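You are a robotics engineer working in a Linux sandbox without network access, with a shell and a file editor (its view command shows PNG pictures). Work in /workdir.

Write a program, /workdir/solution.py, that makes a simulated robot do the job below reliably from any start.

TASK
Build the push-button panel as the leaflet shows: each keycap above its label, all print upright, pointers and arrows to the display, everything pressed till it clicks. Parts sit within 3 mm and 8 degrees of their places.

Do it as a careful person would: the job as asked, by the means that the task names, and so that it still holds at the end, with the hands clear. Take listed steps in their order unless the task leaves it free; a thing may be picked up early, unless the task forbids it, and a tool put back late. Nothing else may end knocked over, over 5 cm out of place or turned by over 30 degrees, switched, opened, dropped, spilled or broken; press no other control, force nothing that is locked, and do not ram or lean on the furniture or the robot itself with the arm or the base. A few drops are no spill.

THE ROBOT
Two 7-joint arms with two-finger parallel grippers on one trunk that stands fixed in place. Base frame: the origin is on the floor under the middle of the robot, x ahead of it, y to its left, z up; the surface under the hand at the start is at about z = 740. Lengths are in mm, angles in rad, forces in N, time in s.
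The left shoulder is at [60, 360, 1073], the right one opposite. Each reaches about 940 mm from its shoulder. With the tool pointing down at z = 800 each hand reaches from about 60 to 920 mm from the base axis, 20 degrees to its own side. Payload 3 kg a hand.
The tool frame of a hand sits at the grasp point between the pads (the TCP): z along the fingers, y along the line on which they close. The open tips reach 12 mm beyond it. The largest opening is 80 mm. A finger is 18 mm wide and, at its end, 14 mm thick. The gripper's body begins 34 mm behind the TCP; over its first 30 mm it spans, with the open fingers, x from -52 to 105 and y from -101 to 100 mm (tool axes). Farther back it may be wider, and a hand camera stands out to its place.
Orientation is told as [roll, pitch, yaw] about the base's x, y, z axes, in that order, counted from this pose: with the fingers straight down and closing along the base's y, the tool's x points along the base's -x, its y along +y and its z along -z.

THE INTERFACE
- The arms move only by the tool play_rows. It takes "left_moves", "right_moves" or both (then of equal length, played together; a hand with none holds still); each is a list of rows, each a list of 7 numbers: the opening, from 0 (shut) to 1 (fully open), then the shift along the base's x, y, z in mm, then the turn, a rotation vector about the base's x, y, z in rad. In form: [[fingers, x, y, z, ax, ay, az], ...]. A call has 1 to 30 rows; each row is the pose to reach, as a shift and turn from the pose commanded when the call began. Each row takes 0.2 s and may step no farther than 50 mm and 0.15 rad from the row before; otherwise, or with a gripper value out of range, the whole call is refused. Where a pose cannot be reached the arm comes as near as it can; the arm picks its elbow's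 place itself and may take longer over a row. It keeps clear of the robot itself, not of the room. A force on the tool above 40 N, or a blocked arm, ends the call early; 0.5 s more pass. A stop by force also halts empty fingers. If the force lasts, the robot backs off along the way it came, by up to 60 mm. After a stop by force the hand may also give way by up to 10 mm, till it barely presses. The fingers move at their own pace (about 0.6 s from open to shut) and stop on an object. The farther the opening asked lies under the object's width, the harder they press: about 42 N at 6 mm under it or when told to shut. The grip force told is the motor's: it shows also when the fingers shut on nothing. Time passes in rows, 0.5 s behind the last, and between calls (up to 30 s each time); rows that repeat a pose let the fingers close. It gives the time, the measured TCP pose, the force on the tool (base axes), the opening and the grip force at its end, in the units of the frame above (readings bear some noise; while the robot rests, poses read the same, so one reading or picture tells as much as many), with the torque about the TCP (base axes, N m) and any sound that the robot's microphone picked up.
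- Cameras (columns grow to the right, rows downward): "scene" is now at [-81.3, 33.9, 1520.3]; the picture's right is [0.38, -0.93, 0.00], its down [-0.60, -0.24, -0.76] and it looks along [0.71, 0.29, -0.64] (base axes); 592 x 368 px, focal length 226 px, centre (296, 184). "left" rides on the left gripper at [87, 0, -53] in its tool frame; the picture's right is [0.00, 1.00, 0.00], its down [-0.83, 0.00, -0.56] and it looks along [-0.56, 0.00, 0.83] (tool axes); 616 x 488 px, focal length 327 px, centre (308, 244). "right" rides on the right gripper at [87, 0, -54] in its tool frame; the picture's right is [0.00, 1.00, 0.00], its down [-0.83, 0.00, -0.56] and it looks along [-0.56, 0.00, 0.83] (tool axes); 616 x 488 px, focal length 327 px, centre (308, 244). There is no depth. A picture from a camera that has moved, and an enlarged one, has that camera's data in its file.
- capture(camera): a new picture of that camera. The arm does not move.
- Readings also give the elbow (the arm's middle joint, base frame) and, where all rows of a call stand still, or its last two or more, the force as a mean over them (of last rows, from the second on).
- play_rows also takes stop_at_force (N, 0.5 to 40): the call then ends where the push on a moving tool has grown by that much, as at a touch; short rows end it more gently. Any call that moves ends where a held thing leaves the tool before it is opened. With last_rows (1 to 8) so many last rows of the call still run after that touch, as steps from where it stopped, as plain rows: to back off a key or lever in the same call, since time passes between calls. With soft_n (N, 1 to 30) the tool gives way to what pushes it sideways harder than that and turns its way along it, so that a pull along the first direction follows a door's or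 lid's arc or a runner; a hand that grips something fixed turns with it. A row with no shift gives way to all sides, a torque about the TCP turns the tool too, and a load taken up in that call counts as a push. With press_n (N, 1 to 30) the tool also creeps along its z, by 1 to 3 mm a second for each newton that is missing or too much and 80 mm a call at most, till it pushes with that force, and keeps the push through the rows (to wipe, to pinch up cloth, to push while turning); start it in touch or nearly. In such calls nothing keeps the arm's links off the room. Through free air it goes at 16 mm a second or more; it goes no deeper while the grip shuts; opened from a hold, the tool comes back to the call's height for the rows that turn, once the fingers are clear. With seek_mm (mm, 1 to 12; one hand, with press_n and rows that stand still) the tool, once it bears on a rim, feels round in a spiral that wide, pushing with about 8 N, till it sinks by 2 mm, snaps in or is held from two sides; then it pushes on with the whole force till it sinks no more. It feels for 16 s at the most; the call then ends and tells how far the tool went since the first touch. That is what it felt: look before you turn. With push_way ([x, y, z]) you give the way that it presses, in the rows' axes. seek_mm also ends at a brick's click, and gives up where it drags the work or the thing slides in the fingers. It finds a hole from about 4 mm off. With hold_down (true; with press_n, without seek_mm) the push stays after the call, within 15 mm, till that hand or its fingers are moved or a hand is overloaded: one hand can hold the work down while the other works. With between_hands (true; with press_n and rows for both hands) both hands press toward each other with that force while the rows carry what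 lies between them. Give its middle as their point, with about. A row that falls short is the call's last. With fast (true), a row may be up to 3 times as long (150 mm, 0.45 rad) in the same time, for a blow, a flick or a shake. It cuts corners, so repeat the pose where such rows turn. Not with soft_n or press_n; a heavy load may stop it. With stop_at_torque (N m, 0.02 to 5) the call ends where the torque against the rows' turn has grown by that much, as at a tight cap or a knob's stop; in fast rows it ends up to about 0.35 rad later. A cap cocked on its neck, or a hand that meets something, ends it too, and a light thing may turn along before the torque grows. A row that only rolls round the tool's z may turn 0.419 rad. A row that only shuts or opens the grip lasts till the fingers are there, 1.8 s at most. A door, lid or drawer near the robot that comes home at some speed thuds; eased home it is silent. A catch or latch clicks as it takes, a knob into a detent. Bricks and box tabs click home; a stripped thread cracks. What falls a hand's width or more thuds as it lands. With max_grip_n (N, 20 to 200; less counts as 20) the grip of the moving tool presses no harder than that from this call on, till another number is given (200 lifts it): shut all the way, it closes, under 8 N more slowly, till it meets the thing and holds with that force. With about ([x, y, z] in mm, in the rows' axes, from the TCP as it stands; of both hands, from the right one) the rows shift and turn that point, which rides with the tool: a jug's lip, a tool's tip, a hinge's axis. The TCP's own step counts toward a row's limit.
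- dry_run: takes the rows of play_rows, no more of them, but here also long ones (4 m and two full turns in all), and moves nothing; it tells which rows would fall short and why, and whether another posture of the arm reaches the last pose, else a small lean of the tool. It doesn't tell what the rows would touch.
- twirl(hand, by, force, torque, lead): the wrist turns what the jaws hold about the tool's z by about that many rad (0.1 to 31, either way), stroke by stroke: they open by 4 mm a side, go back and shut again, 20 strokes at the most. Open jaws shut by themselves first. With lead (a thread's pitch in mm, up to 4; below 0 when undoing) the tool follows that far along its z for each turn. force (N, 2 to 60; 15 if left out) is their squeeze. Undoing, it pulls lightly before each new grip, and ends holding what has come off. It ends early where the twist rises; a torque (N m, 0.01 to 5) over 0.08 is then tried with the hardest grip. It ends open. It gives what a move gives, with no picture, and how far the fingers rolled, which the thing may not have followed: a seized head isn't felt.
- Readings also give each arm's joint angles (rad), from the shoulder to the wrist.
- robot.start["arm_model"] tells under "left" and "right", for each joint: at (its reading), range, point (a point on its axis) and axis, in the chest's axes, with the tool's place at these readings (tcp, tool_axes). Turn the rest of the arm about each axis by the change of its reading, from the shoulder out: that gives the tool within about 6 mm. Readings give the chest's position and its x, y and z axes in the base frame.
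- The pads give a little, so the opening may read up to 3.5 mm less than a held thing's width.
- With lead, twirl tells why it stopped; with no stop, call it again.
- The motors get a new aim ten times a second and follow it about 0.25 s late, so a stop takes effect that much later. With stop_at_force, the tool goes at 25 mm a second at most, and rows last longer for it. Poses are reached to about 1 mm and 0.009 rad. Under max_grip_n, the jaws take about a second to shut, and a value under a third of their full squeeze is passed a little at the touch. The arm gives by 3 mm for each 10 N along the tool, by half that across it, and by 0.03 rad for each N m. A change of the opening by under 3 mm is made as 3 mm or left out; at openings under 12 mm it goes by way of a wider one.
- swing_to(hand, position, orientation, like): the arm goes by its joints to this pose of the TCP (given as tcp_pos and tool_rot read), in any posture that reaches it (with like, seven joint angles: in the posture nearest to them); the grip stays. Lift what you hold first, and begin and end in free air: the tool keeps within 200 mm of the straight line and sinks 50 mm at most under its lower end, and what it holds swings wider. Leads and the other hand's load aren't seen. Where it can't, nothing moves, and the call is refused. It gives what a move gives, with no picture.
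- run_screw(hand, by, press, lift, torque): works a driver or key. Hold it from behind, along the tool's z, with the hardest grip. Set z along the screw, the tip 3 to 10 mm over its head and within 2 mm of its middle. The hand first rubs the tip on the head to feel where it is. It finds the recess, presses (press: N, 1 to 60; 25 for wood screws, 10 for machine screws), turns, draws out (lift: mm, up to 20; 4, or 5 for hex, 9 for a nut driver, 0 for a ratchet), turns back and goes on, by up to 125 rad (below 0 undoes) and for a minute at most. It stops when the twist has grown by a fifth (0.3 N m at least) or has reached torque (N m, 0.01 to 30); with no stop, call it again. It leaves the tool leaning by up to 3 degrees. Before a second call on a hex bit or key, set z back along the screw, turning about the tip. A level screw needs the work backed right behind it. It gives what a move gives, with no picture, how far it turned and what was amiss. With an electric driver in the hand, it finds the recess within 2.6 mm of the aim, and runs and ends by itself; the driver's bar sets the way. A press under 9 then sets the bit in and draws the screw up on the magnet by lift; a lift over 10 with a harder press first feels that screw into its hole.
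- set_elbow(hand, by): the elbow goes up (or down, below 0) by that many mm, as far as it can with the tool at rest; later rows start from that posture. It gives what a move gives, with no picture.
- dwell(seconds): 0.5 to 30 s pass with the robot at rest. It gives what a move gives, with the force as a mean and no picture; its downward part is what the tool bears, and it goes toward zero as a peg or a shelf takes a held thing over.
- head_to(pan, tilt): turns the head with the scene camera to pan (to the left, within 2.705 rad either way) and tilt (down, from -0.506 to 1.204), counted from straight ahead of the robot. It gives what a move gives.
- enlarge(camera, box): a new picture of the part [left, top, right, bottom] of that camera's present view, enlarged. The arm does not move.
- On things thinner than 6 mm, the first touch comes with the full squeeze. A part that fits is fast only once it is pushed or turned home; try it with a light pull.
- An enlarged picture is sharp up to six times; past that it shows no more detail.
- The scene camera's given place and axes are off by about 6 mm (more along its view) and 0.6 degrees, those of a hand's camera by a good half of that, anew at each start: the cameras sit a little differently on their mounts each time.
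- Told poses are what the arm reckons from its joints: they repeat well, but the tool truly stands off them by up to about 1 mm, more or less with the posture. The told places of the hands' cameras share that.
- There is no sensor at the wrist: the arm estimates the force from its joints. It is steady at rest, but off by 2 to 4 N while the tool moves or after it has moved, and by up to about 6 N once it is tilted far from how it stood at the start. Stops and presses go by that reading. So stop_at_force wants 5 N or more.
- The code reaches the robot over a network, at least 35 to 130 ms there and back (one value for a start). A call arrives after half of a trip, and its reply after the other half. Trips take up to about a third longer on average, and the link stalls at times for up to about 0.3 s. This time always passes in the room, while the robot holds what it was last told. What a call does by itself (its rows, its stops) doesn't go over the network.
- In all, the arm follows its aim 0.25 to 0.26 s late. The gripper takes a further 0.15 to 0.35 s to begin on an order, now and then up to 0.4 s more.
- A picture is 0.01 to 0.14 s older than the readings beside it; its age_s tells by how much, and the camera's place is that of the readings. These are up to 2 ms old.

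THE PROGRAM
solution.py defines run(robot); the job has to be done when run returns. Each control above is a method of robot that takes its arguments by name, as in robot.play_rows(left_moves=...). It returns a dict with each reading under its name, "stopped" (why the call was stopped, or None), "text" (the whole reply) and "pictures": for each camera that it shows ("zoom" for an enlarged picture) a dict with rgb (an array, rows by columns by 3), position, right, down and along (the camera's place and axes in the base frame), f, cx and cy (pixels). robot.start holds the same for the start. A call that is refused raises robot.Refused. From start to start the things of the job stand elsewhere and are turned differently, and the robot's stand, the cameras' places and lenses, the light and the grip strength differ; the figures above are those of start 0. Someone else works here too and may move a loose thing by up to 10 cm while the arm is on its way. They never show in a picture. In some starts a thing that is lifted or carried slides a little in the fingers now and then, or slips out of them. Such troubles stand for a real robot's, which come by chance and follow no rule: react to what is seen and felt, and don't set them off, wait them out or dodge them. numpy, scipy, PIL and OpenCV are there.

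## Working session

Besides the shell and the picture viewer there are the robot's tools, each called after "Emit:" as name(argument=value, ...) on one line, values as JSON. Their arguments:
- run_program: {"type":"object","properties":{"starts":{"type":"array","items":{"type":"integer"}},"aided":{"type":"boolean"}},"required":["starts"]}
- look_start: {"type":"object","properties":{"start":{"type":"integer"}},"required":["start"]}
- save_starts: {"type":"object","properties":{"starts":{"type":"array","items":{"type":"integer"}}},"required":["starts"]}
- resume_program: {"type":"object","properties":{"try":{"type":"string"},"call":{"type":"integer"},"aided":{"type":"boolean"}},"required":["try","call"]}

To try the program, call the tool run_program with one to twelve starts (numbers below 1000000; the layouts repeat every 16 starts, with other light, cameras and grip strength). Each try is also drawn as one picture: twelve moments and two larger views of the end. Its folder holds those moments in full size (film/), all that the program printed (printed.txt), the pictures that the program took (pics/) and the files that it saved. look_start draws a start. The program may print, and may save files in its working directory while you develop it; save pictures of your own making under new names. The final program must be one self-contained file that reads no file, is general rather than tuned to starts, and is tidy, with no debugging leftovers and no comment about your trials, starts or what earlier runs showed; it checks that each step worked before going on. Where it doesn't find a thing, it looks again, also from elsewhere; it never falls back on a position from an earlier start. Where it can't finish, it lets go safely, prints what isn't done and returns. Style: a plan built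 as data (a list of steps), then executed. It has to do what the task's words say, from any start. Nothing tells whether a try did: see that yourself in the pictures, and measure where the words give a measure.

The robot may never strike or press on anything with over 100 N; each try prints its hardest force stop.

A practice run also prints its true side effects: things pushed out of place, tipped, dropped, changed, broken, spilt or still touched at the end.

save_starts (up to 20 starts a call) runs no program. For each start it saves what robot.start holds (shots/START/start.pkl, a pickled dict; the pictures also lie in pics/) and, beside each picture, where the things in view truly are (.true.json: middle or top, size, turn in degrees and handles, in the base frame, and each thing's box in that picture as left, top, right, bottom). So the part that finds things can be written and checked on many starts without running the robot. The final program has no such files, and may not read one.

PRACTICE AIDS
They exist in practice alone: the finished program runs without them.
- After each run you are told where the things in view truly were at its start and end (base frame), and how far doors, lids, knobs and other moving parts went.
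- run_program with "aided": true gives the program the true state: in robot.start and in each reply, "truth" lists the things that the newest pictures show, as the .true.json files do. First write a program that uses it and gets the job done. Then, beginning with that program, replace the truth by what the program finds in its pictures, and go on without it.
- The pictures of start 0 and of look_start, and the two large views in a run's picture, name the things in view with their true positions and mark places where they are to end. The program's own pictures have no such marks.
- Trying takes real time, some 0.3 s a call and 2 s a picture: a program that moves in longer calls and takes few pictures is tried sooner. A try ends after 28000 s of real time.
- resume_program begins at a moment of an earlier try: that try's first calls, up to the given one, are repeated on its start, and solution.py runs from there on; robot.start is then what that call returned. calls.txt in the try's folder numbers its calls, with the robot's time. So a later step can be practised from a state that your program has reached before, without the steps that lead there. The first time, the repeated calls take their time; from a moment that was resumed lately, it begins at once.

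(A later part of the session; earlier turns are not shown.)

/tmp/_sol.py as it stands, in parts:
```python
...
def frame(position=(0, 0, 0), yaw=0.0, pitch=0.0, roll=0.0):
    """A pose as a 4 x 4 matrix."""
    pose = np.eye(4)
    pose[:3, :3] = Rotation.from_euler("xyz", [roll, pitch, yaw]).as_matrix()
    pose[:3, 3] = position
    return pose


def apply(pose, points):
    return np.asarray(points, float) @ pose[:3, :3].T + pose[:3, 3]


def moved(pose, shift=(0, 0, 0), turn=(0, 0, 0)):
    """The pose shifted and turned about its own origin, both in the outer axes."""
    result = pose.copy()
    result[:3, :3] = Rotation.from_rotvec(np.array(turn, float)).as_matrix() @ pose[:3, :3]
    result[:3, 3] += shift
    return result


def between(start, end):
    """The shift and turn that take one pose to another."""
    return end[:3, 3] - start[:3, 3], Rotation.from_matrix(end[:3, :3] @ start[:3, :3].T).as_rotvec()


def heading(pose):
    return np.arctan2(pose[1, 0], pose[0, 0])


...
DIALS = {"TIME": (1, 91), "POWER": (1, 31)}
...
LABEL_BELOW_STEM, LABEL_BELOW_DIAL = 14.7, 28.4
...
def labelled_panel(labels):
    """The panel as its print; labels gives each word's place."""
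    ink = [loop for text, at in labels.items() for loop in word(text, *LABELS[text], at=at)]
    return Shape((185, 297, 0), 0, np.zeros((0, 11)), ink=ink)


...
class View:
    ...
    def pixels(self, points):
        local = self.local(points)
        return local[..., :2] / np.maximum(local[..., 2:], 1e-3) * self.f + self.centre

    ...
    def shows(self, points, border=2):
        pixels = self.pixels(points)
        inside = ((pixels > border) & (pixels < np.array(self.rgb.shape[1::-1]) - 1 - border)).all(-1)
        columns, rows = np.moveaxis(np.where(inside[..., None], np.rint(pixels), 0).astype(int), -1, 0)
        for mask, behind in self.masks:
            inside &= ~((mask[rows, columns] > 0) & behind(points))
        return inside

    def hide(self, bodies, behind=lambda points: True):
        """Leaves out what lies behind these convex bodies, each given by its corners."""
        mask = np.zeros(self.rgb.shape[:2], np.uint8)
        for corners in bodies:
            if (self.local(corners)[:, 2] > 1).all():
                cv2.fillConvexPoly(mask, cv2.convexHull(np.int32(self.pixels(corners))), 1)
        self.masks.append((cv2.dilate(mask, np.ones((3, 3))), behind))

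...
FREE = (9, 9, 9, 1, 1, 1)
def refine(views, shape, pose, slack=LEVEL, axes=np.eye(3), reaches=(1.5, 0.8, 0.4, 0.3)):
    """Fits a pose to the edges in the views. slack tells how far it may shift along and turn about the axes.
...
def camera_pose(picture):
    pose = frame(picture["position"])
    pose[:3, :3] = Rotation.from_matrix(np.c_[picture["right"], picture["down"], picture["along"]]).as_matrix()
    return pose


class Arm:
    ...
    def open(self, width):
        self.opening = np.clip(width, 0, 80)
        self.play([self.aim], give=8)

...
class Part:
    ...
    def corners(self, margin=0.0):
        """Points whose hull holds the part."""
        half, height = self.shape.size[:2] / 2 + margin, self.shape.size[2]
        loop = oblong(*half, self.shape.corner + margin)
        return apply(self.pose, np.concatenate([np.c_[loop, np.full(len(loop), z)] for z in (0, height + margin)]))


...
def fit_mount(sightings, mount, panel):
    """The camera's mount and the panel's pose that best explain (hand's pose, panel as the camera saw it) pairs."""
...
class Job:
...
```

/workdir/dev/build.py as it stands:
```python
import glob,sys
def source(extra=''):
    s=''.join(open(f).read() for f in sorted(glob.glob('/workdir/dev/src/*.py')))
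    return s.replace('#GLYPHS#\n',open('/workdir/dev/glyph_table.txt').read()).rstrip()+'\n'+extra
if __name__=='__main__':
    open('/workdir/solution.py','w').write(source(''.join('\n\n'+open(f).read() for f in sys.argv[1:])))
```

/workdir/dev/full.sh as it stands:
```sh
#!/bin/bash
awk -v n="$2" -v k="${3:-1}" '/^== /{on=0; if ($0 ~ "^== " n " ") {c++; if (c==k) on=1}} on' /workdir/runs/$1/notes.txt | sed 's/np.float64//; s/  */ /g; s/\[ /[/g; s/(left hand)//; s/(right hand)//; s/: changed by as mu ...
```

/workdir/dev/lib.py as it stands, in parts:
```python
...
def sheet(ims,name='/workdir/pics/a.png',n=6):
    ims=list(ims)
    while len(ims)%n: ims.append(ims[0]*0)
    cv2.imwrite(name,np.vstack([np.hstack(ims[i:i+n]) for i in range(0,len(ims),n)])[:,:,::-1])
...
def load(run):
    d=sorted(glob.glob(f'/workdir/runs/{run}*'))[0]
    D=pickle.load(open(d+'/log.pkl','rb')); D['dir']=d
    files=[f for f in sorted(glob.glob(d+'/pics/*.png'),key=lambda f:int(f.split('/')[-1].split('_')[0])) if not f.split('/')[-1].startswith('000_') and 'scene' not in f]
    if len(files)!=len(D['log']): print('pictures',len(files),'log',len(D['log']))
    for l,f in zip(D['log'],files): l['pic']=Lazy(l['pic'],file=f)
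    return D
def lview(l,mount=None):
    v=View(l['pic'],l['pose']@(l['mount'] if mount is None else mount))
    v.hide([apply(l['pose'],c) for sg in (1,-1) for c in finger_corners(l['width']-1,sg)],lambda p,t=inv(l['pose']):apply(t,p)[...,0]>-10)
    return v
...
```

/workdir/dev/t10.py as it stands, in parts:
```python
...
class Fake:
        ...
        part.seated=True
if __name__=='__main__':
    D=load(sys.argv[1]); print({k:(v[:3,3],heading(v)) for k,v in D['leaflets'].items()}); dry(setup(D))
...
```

Emit:
run_program(starts=[1])

```text
start 1: the program ran to its end; ended at 166 s after 206 calls; force stops 0; side effects: none; picture: runs/014_start1/film.png
truly, at the start (base frame, mm): time dial ring middle [816.0, 348.0, 744.0], turned 43.0 degrees; power dial ring middle [717.0, 282.0, 744.0], turned -147.0 degrees; button spring middle [809.0, 252.0, 746.0], turned 64.0 degrees; seven keycap middle [584.0, -198.0, 746.0], turned 158.0 degrees; start keycap middle [766.0, -187.0, 746.0], turned -136.0 degrees; two keycap middle [686.0, -169.0, 746.0], turned 175.0 degrees; four keycap middle [535.0, 93.0, 746.0], turned 67.0 degrees; nine keycap middle [559.0, -5.0, 746.0], turned 16.0 degrees; zero keycap middle [832.0, 119.0, 746.0], turned -158.0 degrees; stop keycap middle [433.0, -34.0, 746.0], turned -167.0 degrees; one keycap middle [469.0, -265.0, 746.0], turned 148.0 degrees; six keycap middle [813.0, -144.0, 746.0], turned 90.0 degrees; three keycap middle [559.0, -123.0, 746.0], turned -155.0 degrees; eight keycap middle [875.0, -281.0, 746.0], turned 135.0 degrees; five keycap middle [578.0, -69.0, 746.0], turned -165.0 degrees; pointer knob middle [474.0, 66.0, 749.0], turned -19.0 degrees
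truly, at the end (base frame, mm): time dial ring middle [816.0, 348.0, 744.0], turned 43.0 degrees; power dial ring middle [717.0, 282.0, 744.0], turned -147.0 degrees; button spring middle [809.0, 252.0, 746.0], turned 64.0 degrees; seven keycap middle [584.0, -198.0, 746.0], turned 158.0 degrees; start keycap middle [766.0, -187.0, 746.0], turned -136.0 degrees; two keycap middle [686.0, -169.0, 746.0], turned 175.0 degrees; four keycap middle [535.0, 93.0, 746.0], turned 67.0 degrees; nine keycap middle [559.0, -5.0, 746.0], turned 16.0 degrees; zero keycap middle [832.0, 119.0, 746.0], turned -158.0 degrees; stop keycap middle [433.0, -34.0, 746.0], turned -167.0 degrees; one keycap middle [469.0, -265.0, 746.0], turned 148.0 degrees; six keycap middle [813.0, -144.0, 746.0], turned 90.0 degrees; three keycap middle [559.0, -123.0, 746.0], turned -155.0 degrees; eight keycap middle [875.0, -281.0, 746.0], turned 135.0 degrees; five keycap middle [578.0, -69.0, 746.0], turned -165.0 degrees; pointer knob middle [474.0, 66.0, 749.0], turned -19.0 degrees
```

```bash
cd /workdir/dev; cat > t15.py <<'E'
from lib import *
import matplotlib; matplotlib.use('Agg'); import matplotlib.pyplot as plt
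o=pickle.load(open('../runs/014_start1/out.pkl','rb')); f,A=plt.subplots(3,3,figsize=(14,9)); b=o['still'][0][0]
for k,n in enumerate('xyz'):
    c=np.array([between(b,T)[0] for T,P,j,F in o[n]]); m=np.array([np.r_[between(b,P)] for T,P,j,F in o[n]]); J=np.array([j for T,P,j,F in o[n]])
    A[0,k].plot(c[:,k],'k'); A[0,k].plot(m[:,:3],'.-'); A[1,k].plot(m[:,3:]*1000,'.-'); A[2,k].plot((J-J[0])*1000,'.-')
plt.tight_layout(); plt.savefig('../pics/a.png',dpi=80)
for n in ('still','dwell','down','down10','back'): print(n); print(np.array([np.r_[between(T,P)]*[1,1,1,1e3,1e3,1e3] for T,P,j,F in o[n]]).T)
E
python t15.py
```

```text
Traceback (most recent call last):
  File "/workdir/dev/t15.py", line 2, in <module>
    import matplotlib; matplotlib.use('Agg'); import matplotlib.pyplot as plt
    ^^^^^^^^^^^^^^^^^
ModuleNotFoundError: No module named 'matplotlib'
```

View /workdir/pics/a.png

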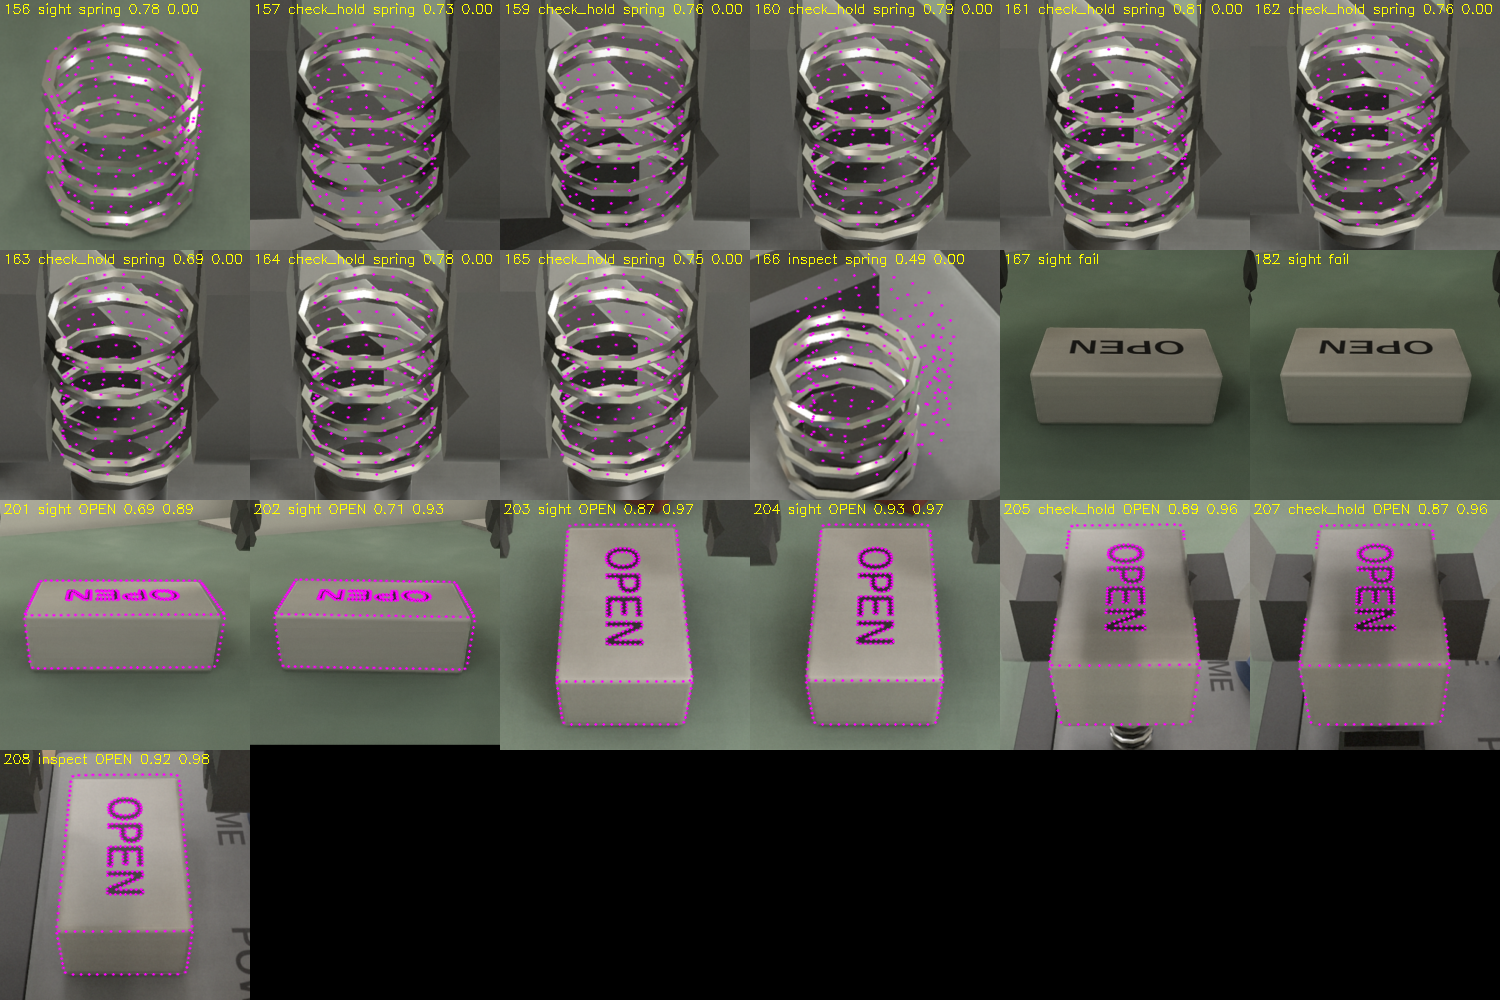

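```bash
cd /workdir/dev; cat > t15.py <<'E'
from lib import *
np.set_printoptions(precision=1,linewidth=260)
o=pickle.load(open('../runs/014_start1/out.pkl','rb')); b=o['still'][0][0]
f=lambda a:' '.join(f'{x:.1f}' for x in a)
for k,n in enumerate('xyz'):
    c=np.array([between(b,T)[0] for T,P,j,F in o[n]]); m=np.array([np.r_[between(b,P)] for T,P,j,F in o[n]])
    print(n,'cmd',f(c[:,k])) if k==0 else 0
    for i in range(3): print(' ',n,'xyz'[i],f(m[:,i]))
for n in ('still','dwell','down','down10','back'):
    print(n)
    for r in np.array([np.r_[between(T,P)]*[1,1,1,1e3,1e3,1e3] for T,P,j,F in o[n]]).T[:4]: print('  ',f(r))
E
python t15.py
```

```text
x cmd 0.0 0.1 0.3 0.5 0.6 0.8 0.9 1.0 1.2 1.4 1.5 1.6 1.8 2.0 2.1 2.2 2.4 2.5 2.7 2.9 3.0 3.0 2.9 2.7 2.5 2.4 2.2 2.1 2.0 1.8 1.6 1.5 1.4 1.2 1.0 0.9 0.8 0.6 0.5 0.3 0.1 0.0
  x x 0.0 0.0 0.0 0.0 0.0 1.0 1.1 1.1 1.1 1.1 1.1 1.1 1.1 2.0 2.0 2.1 2.1 2.1 2.1 2.1 2.1 2.1 2.1 2.1 2.1 2.1 2.1 2.1 2.1 2.1 2.1 1.0 1.1 1.0 1.1 1.1 1.1 1.1 1.1 0.1 0.1 0.1
  x y 0.3 0.4 0.4 0.4 0.4 0.2 0.2 0.2 0.2 0.2 0.2 0.2 0.2 0.2 0.1 0.1 0.1 0.1 0.2 0.1 0.1 0.1 0.1 0.1 0.1 0.2 0.2 0.1 0.1 0.1 0.1 0.0 0.1 0.1 0.1 0.1 0.1 0.1 0.1 0.2 0.2 0.2
  x z 0.1 0.0 0.0 0.0 0.0 0.1 0.1 0.1 0.1 0.1 0.1 0.1 0.1 0.1 0.1 0.1 0.1 0.1 0.1 0.1 0.1 0.1 0.1 0.1 0.1 0.1 0.1 0.1 0.1 0.1 0.1 0.4 0.3 0.3 0.3 0.3 0.3 0.3 0.3 0.4 0.4 0.3
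  y x 0.1 0.1 0.0 0.1 0.1 0.1 0.3 0.2 0.2 0.2 0.2 0.2 0.2 0.1 0.1 0.1 0.1 0.1 0.1 0.1 0.1 0.1 0.1 0.1 0.1 0.0 0.0 0.0 0.0 0.0 0.0 -0.1 -0.1 -0.1 -0.1 -0.1 -0.1 -0.1 0.1 0.1 0.1 0.1
  y y 0.2 0.2 0.2 0.2 0.2 0.2 1.2 1.1 1.1 1.1 1.1 1.1 1.1 2.2 2.1 2.1 2.1 2.1 2.1 3.1 3.1 3.0 3.1 3.0 3.1 1.9 2.1 2.0 2.0 2.0 2.0 0.9 1.0 1.0 1.0 1.0 1.0 1.0 -0.2 -0.1 -0.1 -0.1
  y z 0.4 0.3 0.3 0.3 0.3 0.3 0.3 0.4 0.3 0.4 0.4 0.4 0.4 0.2 0.3 0.2 0.3 0.3 0.3 0.2 0.3 0.3 0.3 0.3 0.3 0.5 0.4 0.5 0.5 0.5 0.5 0.6 0.4 0.5 0.5 0.5 0.5 0.5 0.5 0.5 0.5 0.5
  z x 0.1 0.1 0.1 0.1 0.1 0.1 0.1 0.1 -0.1 -0.1 -0.1 -0.1 -0.1 -0.1 -0.1 -0.1 -0.1 0.0 0.0 0.0 0.0 0.0 0.0 0.0 0.0 0.0 0.0 -0.2 -0.1 -0.1 -0.1 -0.1 -0.1 -0.1 -0.1 -0.1 -0.1 -0.1 -0.1 -0.1 -0.1 -0.1
  z y -0.1 -0.1 -0.1 -0.1 -0.1 -0.1 -0.1 -0.1 0.1 0.1 0.0 0.1 0.1 0.0 0.1 0.1 0.0 0.1 0.1 0.0 0.0 0.0 0.0 0.0 0.0 0.1 0.0 0.1 0.0 0.0 0.0 0.0 0.0 0.0 0.0 -0.2 -0.3 -0.3 -0.3 -0.3 -0.3 -0.3
  z z 0.5 0.5 0.5 0.5 0.5 0.5 0.5 0.5 1.3 1.3 1.3 1.3 1.3 1.3 1.3 1.3 1.3 2.6 2.5 2.5 2.5 2.5 2.5 2.5 2.5 2.5 2.5 1.2 1.3 1.3 1.3 1.3 1.3 1.3 1.3 0.3 0.4 0.4 0.4 0.4 0.4 0.4
still
   -0.1 -0.1 -0.1 -0.1 -0.1 -0.1 -0.1 -0.1 -0.1 -0.1
   -0.3 -0.3 -0.3 -0.3 -0.3 -0.3 -0.3 -0.3 -0.3 -0.3
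   0.4 0.4 0.4 0.4 0.4 0.4 0.4 0.4 0.4 0.4
   0.0 0.0 0.0 0.0 0.0 0.0 0.0 0.0 0.0 0.0
dwell
   -0.1 -0.1 -0.1 -0.1 -0.1 -0.1
   -0.3 -0.3 -0.3 -0.3 -0.3 -0.3
   0.4 0.4 0.4 0.4 0.4 0.4
   0.0 0.0 0.0 0.0 0.0 0.0
down
   0.0 -0.2 0.0 -0.1 -0.1 0.1 0.0 0.0 0.1 -0.2
   -0.4 -0.1 -0.1 -0.1 -0.2 -0.5 -0.7 -0.8 -0.5 -0.7
   0.2 0.7 -0.1 -0.3 0.1 0.1 0.0 0.6 0.8 0.0
   0.0 0.0 0.0 0.0 0.0 0.0 0.0 0.0 0.0 0.0
down10
   0.1 0.5 0.5 0.4 0.4 -0.1 0.1 0.3 0.2 0.2
   -0.6 -0.1 -0.2 -0.4 -0.3 -0.1 -0.2 -0.2 -0.5 -0.6
   0.2 1.0 0.5 0.4 0.7 0.4 0.2 0.3 0.4 0.6
   0.0 0.0 0.0 0.0 0.0 0.0 0.0 0.0 0.0 0.0
back
   0.3 0.1 0.1 0.0 0.0 0.0 0.1 -0.2
   -0.1 -0.7 -0.1 -0.6 -0.4 -0.5 0.3 -0.1
   0.2 0.0 0.0 -0.3 0.2 0.0 0.3 0.0
   0.0 0.0 0.0 0.0 0.0 0.0 0.0 0.0
```

```bash
cd /workdir; dev/full.sh 013_start1 knob 2 | tail -16; dev/full.sh 013_start1 knob 1 | tail -24 | grep -v settle;  dev/full.sh 013_start1 OPEN | tail -14; dev/full.sh 013_start1 3 | tail -22 | grep -v settle
```

```text
 286.8 l nudge<insert [716.3 85.3 794.3] err [0.12 -0.19 -0.62] [4. -0. 0.] F [-0.7 1.1 -1.6] w 29.4 
check_hold [0.26 0.04 -13.79] [0. -0.2 -0.4]
 287.7 l push<insert [716.5 86.1 792.4] err [0.8 0.33 0.48] [4. -0. 0.] F [-0.1 1.4 0.3] w 29.4 
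 288.6 l push<insert [716.1 85.6 790.9] err [0.83 -0.49 1.98] [2. -2. 0.] F [-1.5 -0.3 3.2] w 29.4 
 289.4 l push<insert [715.6 85.8 790.4] err [0.89 -0.43 4.48] [3. -4. 0.] F [-1.3 2. 7. ] w 29.4 
 290.1 l push<insert [715.6 85.8 790.4] err [1.44 -0.81 7.48] [1. -5. 0.] F [-2.6 1.2 12.2] w 29.4 
 290.9 l push<insert [715.5 85.8 790.4] err [2.01 -1.1 10.48] [0. -7. 0.] F [-2.6 1.8 17.2] w 29.4 
 291.7 l push<insert [715.6 85.8 790.3] err [2.79 -1.45 13.38] [-4. -7. 0.] F [-4.9 3.2 22.1] w 29.4 
 292.4 l push<insert [715.8 85.8 789.2] err [3.89 -1.95 15.28] [-7. -12. 0.] F [-3.6 1.9 25.3] w 29.4 
 293.2 l push<insert [716.1 85.7 788.3] err [4.97 -2.41 17.38] [-7. -14. 0.] F [-3.1 2.1 26.4] w 29.7 
 293.9 l push<insert [716. 85.7 788.3] err [5.54 -2.77 20.02] [-7. -18. 0.] F [-2.5 1.2 30.5] w 29.7 
 294.7 l push<insert [716. 85.7 788.3] err [5.93 -2.95 21.02] [-9. -18. 0.] F [-3.4 1.6 32.4] w 29.7 
 295.5 l push<insert [715.3 86.4 784.4] err [-0.7 0.7 -3.9] [5. 9. -5.] F [-4. 0. -10.2] w 30.0 heard: snap 
 297.0 l open<let_go [715.4 86.1 785.3] err [-0.6 0.4 -3. ] [9. 7. -6.] F [0.6 -0.6 0.3] w 37.0 
 297.9 l rise<let_go [716.4 85.7 816.1] err [0.4 0. -0.2] [0. -1. -7.] F [-1.1 -0.3 -0.6] w 37.0 
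inspect [-0.63 0.69 -0.2 ] [-0.2 -0.7 -0.2] 0.33 CLICK
check_hold [-0.01 -0.03 -13.34] [0. -0.3 0.4]
 220.8 l nudge<insert [715.9 146.5 799.7] err [-0.86 1. -0.28] [1. 1. 1.] F [-1.8 1.1 -0.7] w 29.4 
panel_here [-0.24 -0.48 0.1 ] [-0.1 0.2 2.2]
check_hold [-0.03 -0.03 -13.32] [-0. -0.4 0.4]
 224.7 l nudge<lower [715.1 145.6 790.3] err [-0.59 0.73 10.26] [-6. -5. 3.] F [-1.6 0.2 -0.6] w 29.4 stopped in row 4 
 225.7 l nudge<lower [715. 145.6 789.9] err [-0.46 -0.04 9.14] [1. 10. -0.] F [0. -0.9 -0.4] w 29.4 stopped in row 2 
 227.0 l nudge<lower [715.4 145.5 790. ] err [-0.06 -0.14 9.24] [2. 0. 1.] F [-0.3 -0.8 -0.3] w 29.4 stopped in row 3 
 227.7 l nudge<insert [715.6 145.7 794.3] err [0.14 0.06 0.04] [2. 0. 1.] F [-0.8 1.5 -0.4] w 29.4 
check_hold [-0. -0.03 -13.31] [-0. -0.3 0.4]
 229.9 l nudge<lower [715.4 145.7 789.8] err [0.1 0.08 8.82] [-12. 0. 1.] F [-0.6 -0.2 -0.8] w 29.4 stopped in row 4 
 231.2 l nudge<lower [715.3 145.7 789.5] err [-0.12 0.06 8.74] [2. 1. 0.] F [-0.4 0.6 -0.8] w 29.4 stopped in row 3 
 232.9 l nudge<lower [715. 145.2 783. ] err [-0.42 -0.44 2.24] [2. 1. 0.] F [-1.7 -1.3 0.7] w 29.4 stopped in row 5 
 233.7 l push<insert [715. 145.1 782.8] err [0.6 -0.11 2.8 ] [-0. -3. 0.] F [-4.8 -0.4 6.1] w 29.4 
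 234.4 l push<insert [715. 145.1 782.7] err [1.51 -0.21 5.7 ] [-0. -5. -0.] F [-4.7 0.5 11.1] w 29.4 
 235.2 l push<insert [715. 145.1 782.6] err [2.4 -0.4 8.6] [-2. -9. 0.] F [-3.8 -0.6 15.5] w 29.4 
 236.0 l push<insert [715. 145.4 781.7] err [3.21 -0.18 10.7 ] [-2. -10. 0.] F [-4.5 0.4 20. ] w 29.4 heard: snap 
 236.7 l push<insert [714.9 145.4 781.7] err [-0.1 0. 0. ] [0. 0. 0.] F [-2. -0.4 2. ] w 29.4 
 238.2 l open<let_go [715.9 145.4 781.7] err [0.9 0. 0. ] [0. 0. 0.] F [-1.3 -1.5 -0.4] w 36.4 
 239.2 l rise<let_go [714.9 145.4 809.6] err [-0.1 0. -0.1] [-0. -0. -0.] F [-0.7 -1.3 0. ] w 36.4 
inspect [-0.24 -0.18 -0.13] [0.2 -0.5 0. ] 0.32 CLICK
check_hold [-0.29 -0.33 -13.07] [0.1 -0.3 -90. ]
 425.2 r nudge<settle [657.29 116.98 787.67] err [0.05 -0.04 0.39] [-2. -0. -4.] F [0.7 -1.1 -1.8] w 27.4 
 426.0 r nudge<settle [657.19 116.98 787.37] err [-0.53 0.55 0.34] [2. 4. 2.] F [0.4 0.8 -0.8] w 27.4 
 426.8 r nudge<settle [658.49 115.77 787.37] err [0.18 -0.07 0.28] [-5. -2. -2.] F [0.3 0. -0.3] w 27.4 
 427.5 r nudge<settle [657.19 117.18 787.37] err [-0.4 0.72 0.22] [-3. 0. 3.] F [-0.3 0.7 -0.4] w 27.4 
 429.7 r nudge<lower [658.59 116.07 774.47] err [0.41 0.41 2.37] [2. 3. 1.] F [-0.5 1.5 2.1] w 27.4 
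 430.5 r push<insert [658.79 116.07 774.37] err [1.01 0.54 5.27] [2. -1. 1.] F [0. -0.1 7.1] w 27.4 
 431.3 r push<insert [659.09 116.17 774.37] err [1.67 0.92 8.27] [2. -2. 1.] F [-1. -1. 11.4] w 27.4 
 432.0 r push<insert [659.09 116.17 774.27] err [2.12 1.3 11.17] [5. -4. 1.] F [-0.5 -0.1 13.8] w 27.4 
 432.8 r push<insert [658.79 116.47 773.27] err [2.22 1.9 13.17] [1. -3. 1.] F [-0.8 -1.2 18.9] w 27.4 heard: snap 
 433.6 r push<insert [658.79 116.47 773.27] err [0. 0. 0.] [0. 0. 0.] F [1.6 -0.1 -0.7] w 27.4 
 434.7 r open<let_go [658.89 116.37 774.17] err [0.1 -0.1 0.9] [0. 0. 0.] F [0.5 0.2 -2.6] w 34.4 
 435.7 r rise<let_go [658.79 116.57 802.07] err [0. 0.1 0.8] [0. -0. 0.] F [2.5 -0.4 -3.1] w 34.4 
inspect [1.08 -0.19 0.05] [-0. -0.1 -0.1] 0.33 CLICK
 506.9 r nudge<insert [770.23 -41.52 791.47] err [-0.56 0.28 -0.01] [-1. -3. 4.] F [-1.2 -0.6 0.3] w 18.5 
panel_here [0.03 -0.08 0.04] [0. 0.1 0.5]
check_hold [0.03 -0.29 -13.77] [-0.2 0. -90. ]
 509.9 r nudge<lower [770.83 -41.72 781.67] err [-0.22 0.34 5.65] [-6. 1. 10.] F [-0.1 0. 0.8] w 18.5 stopped in row 4 
 511.1 r nudge<lower [770.92 -41.92 781.47] err [0.38 0.09 5.62] [-1. 0. -2.] F [-1.1 -0.8 -0.1] w 18.5 stopped in row 3 
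 511.8 r nudge<insert [769.72 -42.01 785.77] err [-0.82 -0.01 0.12] [-1. 0. -2.] F [2.1 -0.4 -1.9] w 18.5 
check_hold [0.06 -0.29 -13.79] [-0.2 0. -89.9]
 516.4 r nudge<lower [770.52 -42.22 777.97] err [-0.22 0.78 2.31] [-0. 0. -3.] F [-0.4 0.6 -0.2] w 18.5 stopped in row 4 
 517.2 r push<insert [770.32 -42.22 777.97] err [0.25 0.12 3. ] [-0. -3. -0.] F [0.2 -0.6 3.3] w 18.5 
 518.0 r push<insert [770.52 -42.32 777.87] err [0.84 0.27 5.9 ] [2. -5. -0.] F [-0.7 0.1 7.8] w 18.5 
 518.7 r push<insert [770.72 -42.32 777.77] err [1.52 0.44 8.8 ] [3. -7. -0.] F [-0.4 -0.3 12. ] w 18.5 
 519.5 r push<insert [770.12 -42.22 776.77] err [1.37 0.76 10.8 ] [2. -5. -0.] F [-3.2 -2.5 16.9] w 18.5 heard: snap 
 520.2 r push<insert [769.62 -42.41 776.77] err [-0.5 -0.2 0. ] [0. 0. 0.] F [3.9 0.4 -0.3] w 18.5 
 521.7 r open<let_go [769.62 -42.51 776.87] err [-0.5 -0.3 0.1] [0. 0. 0.] F [0.6 1.1 -0.3] w 25.5 
 522.7 r rise<let_go [769.72 -42.41 804.27] err [-0.4 -0.2 -0.5] [0. 1. 0.] F [-0.9 -2.1 -2.4] w 25.5 
inspect [-0.75 -0.46 -0.55] [-0.2 0. 0.3] 0.34 CLICK
```

```bash
cd /workdir/dev; cat > t16.py <<'E'
from t10 import *
def labelled(D):
    places = {text: (x - LABEL_BELOW_STEM, y) for text, (x, y) in D['stems'].items()}
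    places.update({text: (x - LABEL_BELOW_DIAL, y) for text, (x, y) in DIALS.items()}); return labelled_panel(places)
if __name__=='__main__':
    D=load(sys.argv[1]); LP=labelled(D); ims=[]
    for l in D['log']:
        if l['tag']=='panel_here':
            v=lview(l); v.hide([Part(*p).corners(1.0) for p in l['parts']]); X=apply(l['seen'],LP.marks); s=v.shows(X)
            im=np.uint8(np.clip(v.rgb/255,0,1)**.75*255)
            for p in v.pixels(X)[s]: cv2.circle(im,tuple(int(a*8) for a in p),8,(255,0,255),-1,cv2.LINE_AA,3)
            im=cv2.resize(im[::-1,::-1],(370,293),interpolation=cv2.INTER_AREA); q,sh=refine([v],LP,l['seen'],FREE,reaches=(.5,.3,.3)); at=(*apply(inv(D['panel']),l['args'][0])[:2],0)
            cv2.putText(im,f"{l['step']} {s.sum()} {sh:.2f}",(3,13),0,.45,(255,255,0),1); ims.append(im)
            print(l['step'],s.sum(),round(sh,2),apply(l['seen'],at)-apply(D['panel'],at),'free',apply(q,at)-apply(D['panel'],at),between(D['panel'],q)[1]*1000)
    sheet(ims[:12],n=4)
E
python t16.py 013_start1
```

```text
display 289 0.97 [ 0.17 -0.2   0.17] free [ 0.28 -0.05  0.19] [-1.56  1.72  0.46]
bezel 236 0.62 [-0.23  0.21  0.02] free [0.51 0.99 0.75] [-0.48 -0.26 -2.41]
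blue ring 145 1.0 [ 0.03 -0.17 -0.  ] free [-0.14 -0.11 -0.03] [1.25 2.22 2.8 ]
orange ring 399 1.0 [-0.25 -0.63  0.23] free [-0.22 -0.58  0.25] [ 3.15 -5.32  3.86]
knob 266 1.0 [-0.24 -0.48  0.1 ] free [-0.32 -0.42  0.08] [0.62 4.09 3.71]
knob 396 1.0 [ 0.7  -0.56  0.19] free [ 0.76 -0.56  0.24] [ 3.09 -6.27  2.11]
spring 380 0.99 [0.47 0.69 0.38] free [0.49 0.77 0.5 ] [-1.15  1.41 -0.78]
OPEN 195 0.56 [0.43 0.06 0.01] free [0.38 0.01 0.12] [-0.48  4.63  2.  ]
1 173 0.99 [ 0.67 -0.1   0.07] free [ 0.64 -0.28 -0.19] [-2.68  2.28 -0.36]
2 314 0.96 [-0.46  0.01  0.33] free [-0.35 -0.29  0.55] [-0.66  0.74  1.36]
3 164 0.53 [ 0.03 -0.08  0.04] free [ 0.48 -1.14  0.92] [-5.83  2.05  0.73]
4 341 0.99 [-0.34 -0.16 -0.09] free [-0.34 -0.17 -0.05] [ 3.53 -0.12  1.69]
```

View /workdir/pics/a.png

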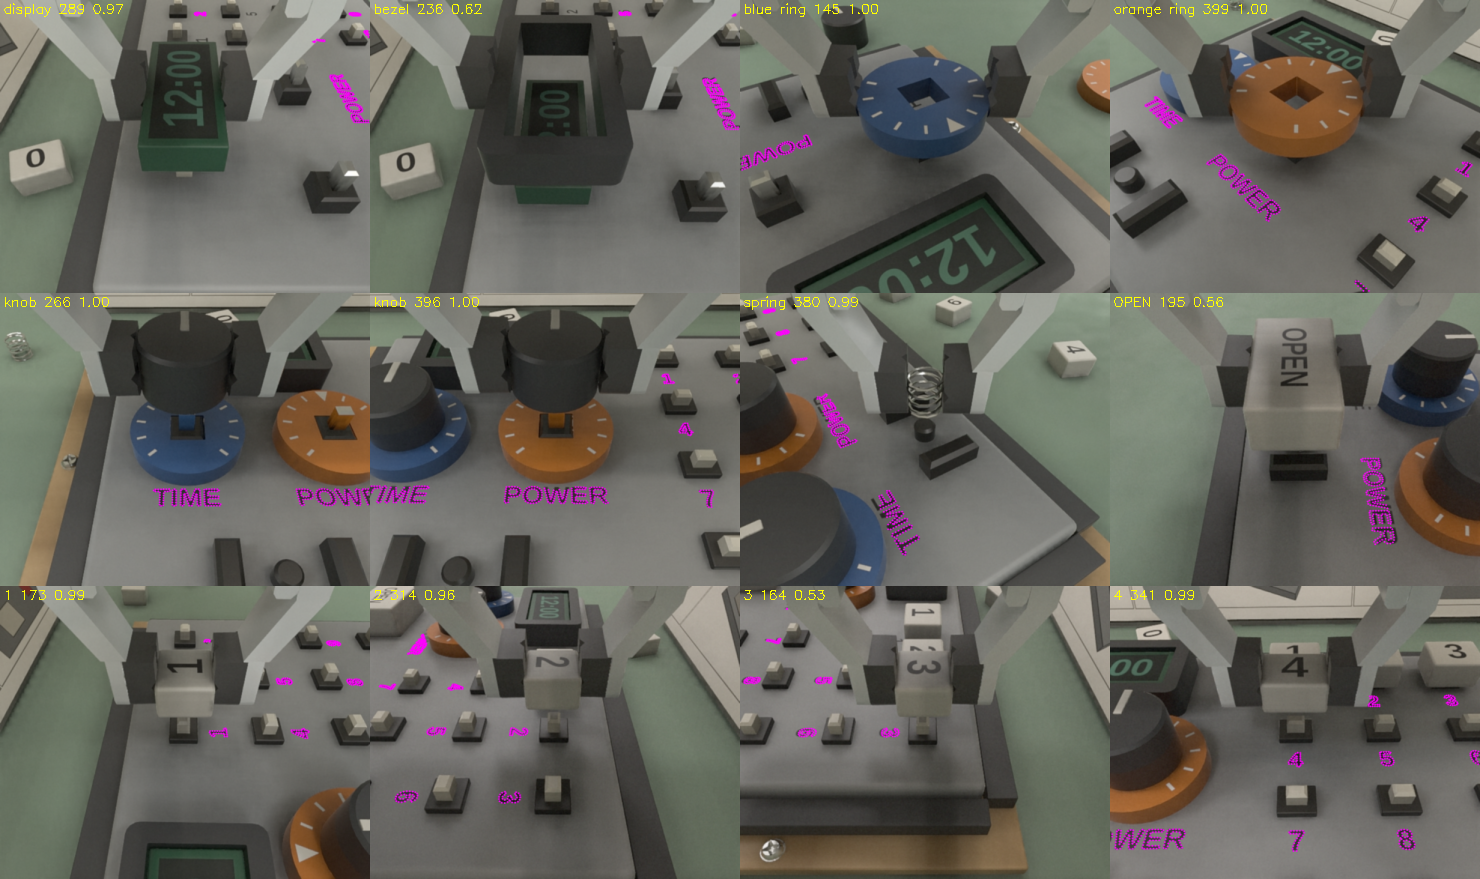

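```bash
cd /workdir/dev; cat > t17.py <<'E'
from t10 import *
D=load(sys.argv[1]); st=D['start']; job=Job(Fake(st)); told={a.side:a.mount for a in job.arms}
for l in D['log']:
    if l['step'] and l['tag']!='scan':
        sh,tu=between(l['pose']@told[l['side']],l['to_world']@camera_pose(l['pic']))
        if norm(sh)>.25 or norm(tu)>.002: print(l['n'],l['step'],l['tag'],sh,tu*1000)
E
python t17.py 013_start1
```

```text
119 display sight [-0.19 -0.24 -0.3 ] [ 0.97 -0.11 -0.28]
120 display check_hold [-0.9  -0.29 -0.17] [ 0.98 -1.27 -1.16]
121 display panel_here [-0.98  0.31 -0.27] [ 0.52 -0.5  -0.53]
122 display check_hold [-1.08  0.61 -0.47] [ 0.75  0.17 -0.17]
123 display inspect [-0.79  0.32 -0.35] [-0.17 -0.38 -0.4 ]
124 bezel sight [-0.05 -0.36 -0.13] [-0.63  0.33 -1.18]
125 bezel check_hold [-0.82 -0.09 -0.47] [ 0.52  0.32 -0.01]
126 bezel panel_here [-0.94  0.1  -0.2 ] [ 1.5  -0.94 -0.45]
127 bezel check_hold [-0.94  0.1  -0.2 ] [ 1.58 -0.73 -0.41]
128 bezel inspect [-0.73  0.01  0.1 ] [ 0.18 -0.92 -0.06]
129 blue ring sight [-0.62 -0.23 -0.03] [ 1.68 -0.02  0.78]
130 blue ring check_hold [-0.3   1.02 -0.01] [-1.15  0.1   1.4 ]
131 blue ring panel_here [-0.23  0.8   0.09] [-0.01 -0.9  -1.46]
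132 blue ring check_hold [-0.23  0.8   0.09] [ 0.05 -0.77 -1.43]
133 blue ring inspect [-0.62  0.65 -0.03] [-1.14 -1.61 -0.49]
134 orange ring sight [-0.24 -0.28 -0.28] [-0.84 -0.   -0.3 ]
135 orange ring check_hold [ 0.62 -0.04  0.26] [-0.09 -0.31 -1.13]
137 orange ring check_hold [-0.03  0.12 -0.27] [ 0.6  -0.19 -1.04]
139 knob sight [-0.68  0.39 -0.05] [0.55 0.3  0.1 ]
140 knob check_hold [-0.07 -0.32 -0.34] [ 0.51 -0.49 -1.33]
141 knob panel_here [-0.38 -0.08 -0.03] [ 0.83 -0.66 -1.64]
142 knob check_hold [-0.38 -0.08  0.07] [ 0.92 -0.69 -1.61]
143 knob check_hold [-0.58 -0.25 -0.21] [ 0.43 -0.87 -0.69]
144 knob inspect [-0.44 -0.26 -0.34] [ 0.32 -1.02 -0.13]
145 knob sight [ 0.43  0.12 -0.16] [-0.21  0.1  -1.17]
146 knob check_hold [ 0.3  -0.06  0.31] [ 1.99 -1.01  0.22]
148 knob check_hold [0.2  0.21 0.1 ] [ 0.49 -0.14 -0.99]
149 knob check_hold [ 0.03 -0.17  0.27] [-0.29  0.49  0.52]
150 knob check_hold [-0.38 -0.37  0.22] [0.5  0.18 0.22]
151 knob check_hold [ 0.01 -0.23  0.17] [ 0.31 -0.77 -0.89]
152 knob check_hold [-0.34 -0.26 -0.14] [-0.3   0.04 -0.92]
153 knob check_hold [-0.18 -0.39 -0.01] [-0.58 -0.28 -0.16]
154 knob check_hold [-0.2  -0.38  0.4 ] [ 0.44 -0.37 -0.09]
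156 spring sight [-0.8  -0.19 -0.1 ] [ 1.36 -0.38 -0.19]
157 spring check_hold [-0.92 -0.05  0.2 ] [ 1.08 -1.4  -0.83]
158 spring panel_here [-0.74  0.17 -0.19] [ 1.05 -0.53  0.15]
159 spring check_hold [-0.74  0.37 -0.29] [ 1.24 -0.31  0.26]
160 spring check_hold [-0.73  0.32  0.01] [ 0.6  -1.65 -0.31]
161 spring check_hold [-0.95  0.34 -0.14] [-0.07 -0.71  0.39]
162 spring check_hold [-1.15  0.14 -0.24] [0.21 0.14 0.4 ]
163 spring check_hold [-0.89  0.2  -0.18] [-0.07 -0.36 -0.99]
164 spring check_hold [-0.94  0.55 -0.08] [-0.26 -1.95 -0.77]
165 spring check_hold [-1.    0.46  0.  ] [0.66 0.44 0.45]
166 spring inspect [-1.22  0.5  -0.2 ] [ 0.65 -0.92  0.27]
167 OPEN sight [-0.53 -0.57  0.16] [ 0.71 -0.98 -0.62]
182 OPEN sight [-0.23 -0.18 -0.14] [ 0.79 -0.65 -1.31]
201 OPEN sight [-0.75 -0.59  0.1 ] [ 0.21  0.46 -0.12]
202 OPEN sight [-0.42 -0.37  0.2 ] [ 0.98 -0.77 -0.11]
203 OPEN sight [ 1.36  2.1  -0.33] [0.78 0.06 1.22]
204 OPEN sight [ 0.58  1.98 -0.13] [ 1.01 -2.52  0.55]
205 OPEN check_hold [ 1.61 -0.11 -0.34] [-0.79  0.82 -0.73]
206 OPEN panel_here [ 1.39 -0.01 -0.3 ] [-0.12 -0.37 -0.05]
207 OPEN check_hold [ 1.39 -0.01 -0.2 ] [-0.12 -0.37 -0.05]
208 OPEN inspect [ 1.29 -0.17 -0.06] [ 0.4   0.33 -0.19]
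209 1 sight [-0.02  1.01 -0.4 ] [-0.24 -0.91 -0.34]
210 1 sight [-0.38  0.77 -0.  ] [-0.4  -1.11 -0.9 ]
211 1 check_hold [-0.53  0.22 -0.05] [ 0.18  0.08 -1.33]
212 1 panel_here [-1.05 -0.14 -0.16] [ 0.91 -0.59  0.24]
213 1 check_hold [-1.05 -0.24 -0.16] [ 0.84 -0.79  0.13]
214 1 inspect [-0.74  0.42  0.05] [-0.11 -1.48 -1.24]
215 2 sight [-0.12 -0.02 -0.76] [ 0.03 -0.36 -0.6 ]
216 2 check_hold [ 1.34 -0.36 -0.38] [-0.86 -1.22  0.07]
217 2 panel_here [ 1.56 -0.26 -0.06] [-0.2   0.25 -0.23]
218 2 check_hold [ 1.56 -0.36 -0.26] [-0.49  0.63 -0.28]
219 2 inspect [ 1.77 -0.03  0.04] [ 0.4  -1.45  1.23]
220 3 sight [ 0.2  -0.29 -0.14] [ 0.35  0.16 -0.11]
221 3 check_hold [ 1.3   0.45 -0.24] [-0.07 -2.55  0.41]
222 3 panel_here [ 1.72 -0.29 -0.23] [-1.08 -0.46  0.23]
223 3 check_hold [ 1.72 -0.29 -0.33] [-1.22 -0.29  0.21]
224 3 check_hold [ 1.44 -0.01 -0.04] [-1.37 -1.07  0.27]
225 3 inspect [ 1.23 -0.12 -0.27] [-1.1  -0.57 -0.63]
226 4 sight [ 1.77  1.13 -0.32] [ 0.66 -0.72 -0.49]
227 4 check_hold [-0.06 -0.09 -0.76] [-1.15  0.56  0.26]
228 4 panel_here [-0.12 -0.06 -0.48] [-0.77  0.65 -0.18]
229 4 check_hold [-0.22  0.04 -0.48] [-0.76  0.65 -0.06]
231 4 inspect [ 0.01 -0.14 -0.35] [-0.57  1.53  0.28]
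```

```bash
cd /workdir/dev; cat > t18.py <<'E'
from t10 import *
for run in sys.argv[1:]:
    D=load(run); job=Job(Fake(D['start']))
    for a in job.arms:
        C=[l for l in D['log'] if l['tag']=='sight_labels' and l['side']==a.side and l.get('seen') is not None]
        ms=[inv(l['pose'])@l['to_world']@camera_pose(l['pic']) for l in D['log'] if l['side']==a.side]
        m=moved(ms[0],*np.mean([np.r_[between(ms[0],x)] for x in ms],0).reshape(2,3)); print(a.side,'mean told mount',m[:3,3],a.mount[:3,3],np.std([np.r_[between(m,x)] for x in ms],0)*[1,1,1,1e3,1e3,1e3])
        for name in ('reading','picture'):
            S=[(l['pose'] if name=='reading' else camera_pose(l['pic'])@inv(m),inv(l['pose']@l['mount'])@l['seen']) for l in C]
            mo,p,e=fit_mount(S,m,frame((*D['panel'][:2,3],760))); print('   ',name,len(S),mo[:3,3],p[:3,3],round(heading(p)*1000,1),round(e,3))
E
python t18.py 013_start1 013_start2 012
```

```text
left mean told mount [-86.85   0.03  53.71] [-86.8   0.5  53.7] [0.38 0.45 0.32 0.81 0.87 1.45]
    reading 7 [-84.59  -0.31  51.08] [714.69  55.08 759.84] 1.0 0.38
    picture 7 [-84.57  -0.07  51.53] [714.5   55.49 760.24] -2.4 0.235
right mean told mount [-80.95  -0.01  46.02] [-80.6    0.76  46.3 ] [0.62 0.96 0.32 0.96 1.3  1.63]
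    reading 7 [-92.53  -1.42  59.17] [714.37  55.96 759.93] 7.2 0.314
    picture 7 [-92.08  -0.37  59.55] [715.61  56.53 760.23] 0.6 0.327
left mean told mount [-86.86   0.17  53.61] [-86.9   0.   53.5] [0.29 0.35 0.26 2.37 1.17 1.3 ]
    reading 8 [-86.33   1.83  53.81] [715.11  55.18 761.25] 3.8 0.305
    picture 8 [-86.6    2.23  53.36] [714.67  55.   761.03] 1.8 0.174
right mean told mount [-86.26   0.43  53.3 ] [-86.51   1.2   53.63] [0.48 0.67 0.35 1.65 1.64 1.66]
    reading 8 [-90.48  -3.31  61.47] [714.78  54.79 760.3 ] -4.7 0.309
    picture 8 [-90.31  -2.69  61.18] [715.33  55.39 760.15] -6.6 0.235
left mean told mount [-86.77   0.15  53.8 ] [-86.8   0.5  53.7] [0.42 0.46 0.38 1.73 1.55 1.58]
    reading 8 [-84.08   0.34  52.89] [714.69  54.98 761.07] -1.7 0.403
    picture 8 [-84.54  -0.1   52.16] [714.4   55.38 760.54] -1.2 0.275
right mean told mount [-80.99   0.21  46.13] [-80.6    0.76  46.3 ] [0.57 0.71 0.29 0.99 1.07 1.73]
    reading 7 [-92.29  -0.08  59.35] [715.02  55.44 759.94] -0.5 0.489
    picture 7 [-91.95   0.25  59.58] [715.55  56.32 760.28] -1.4 0.424
```

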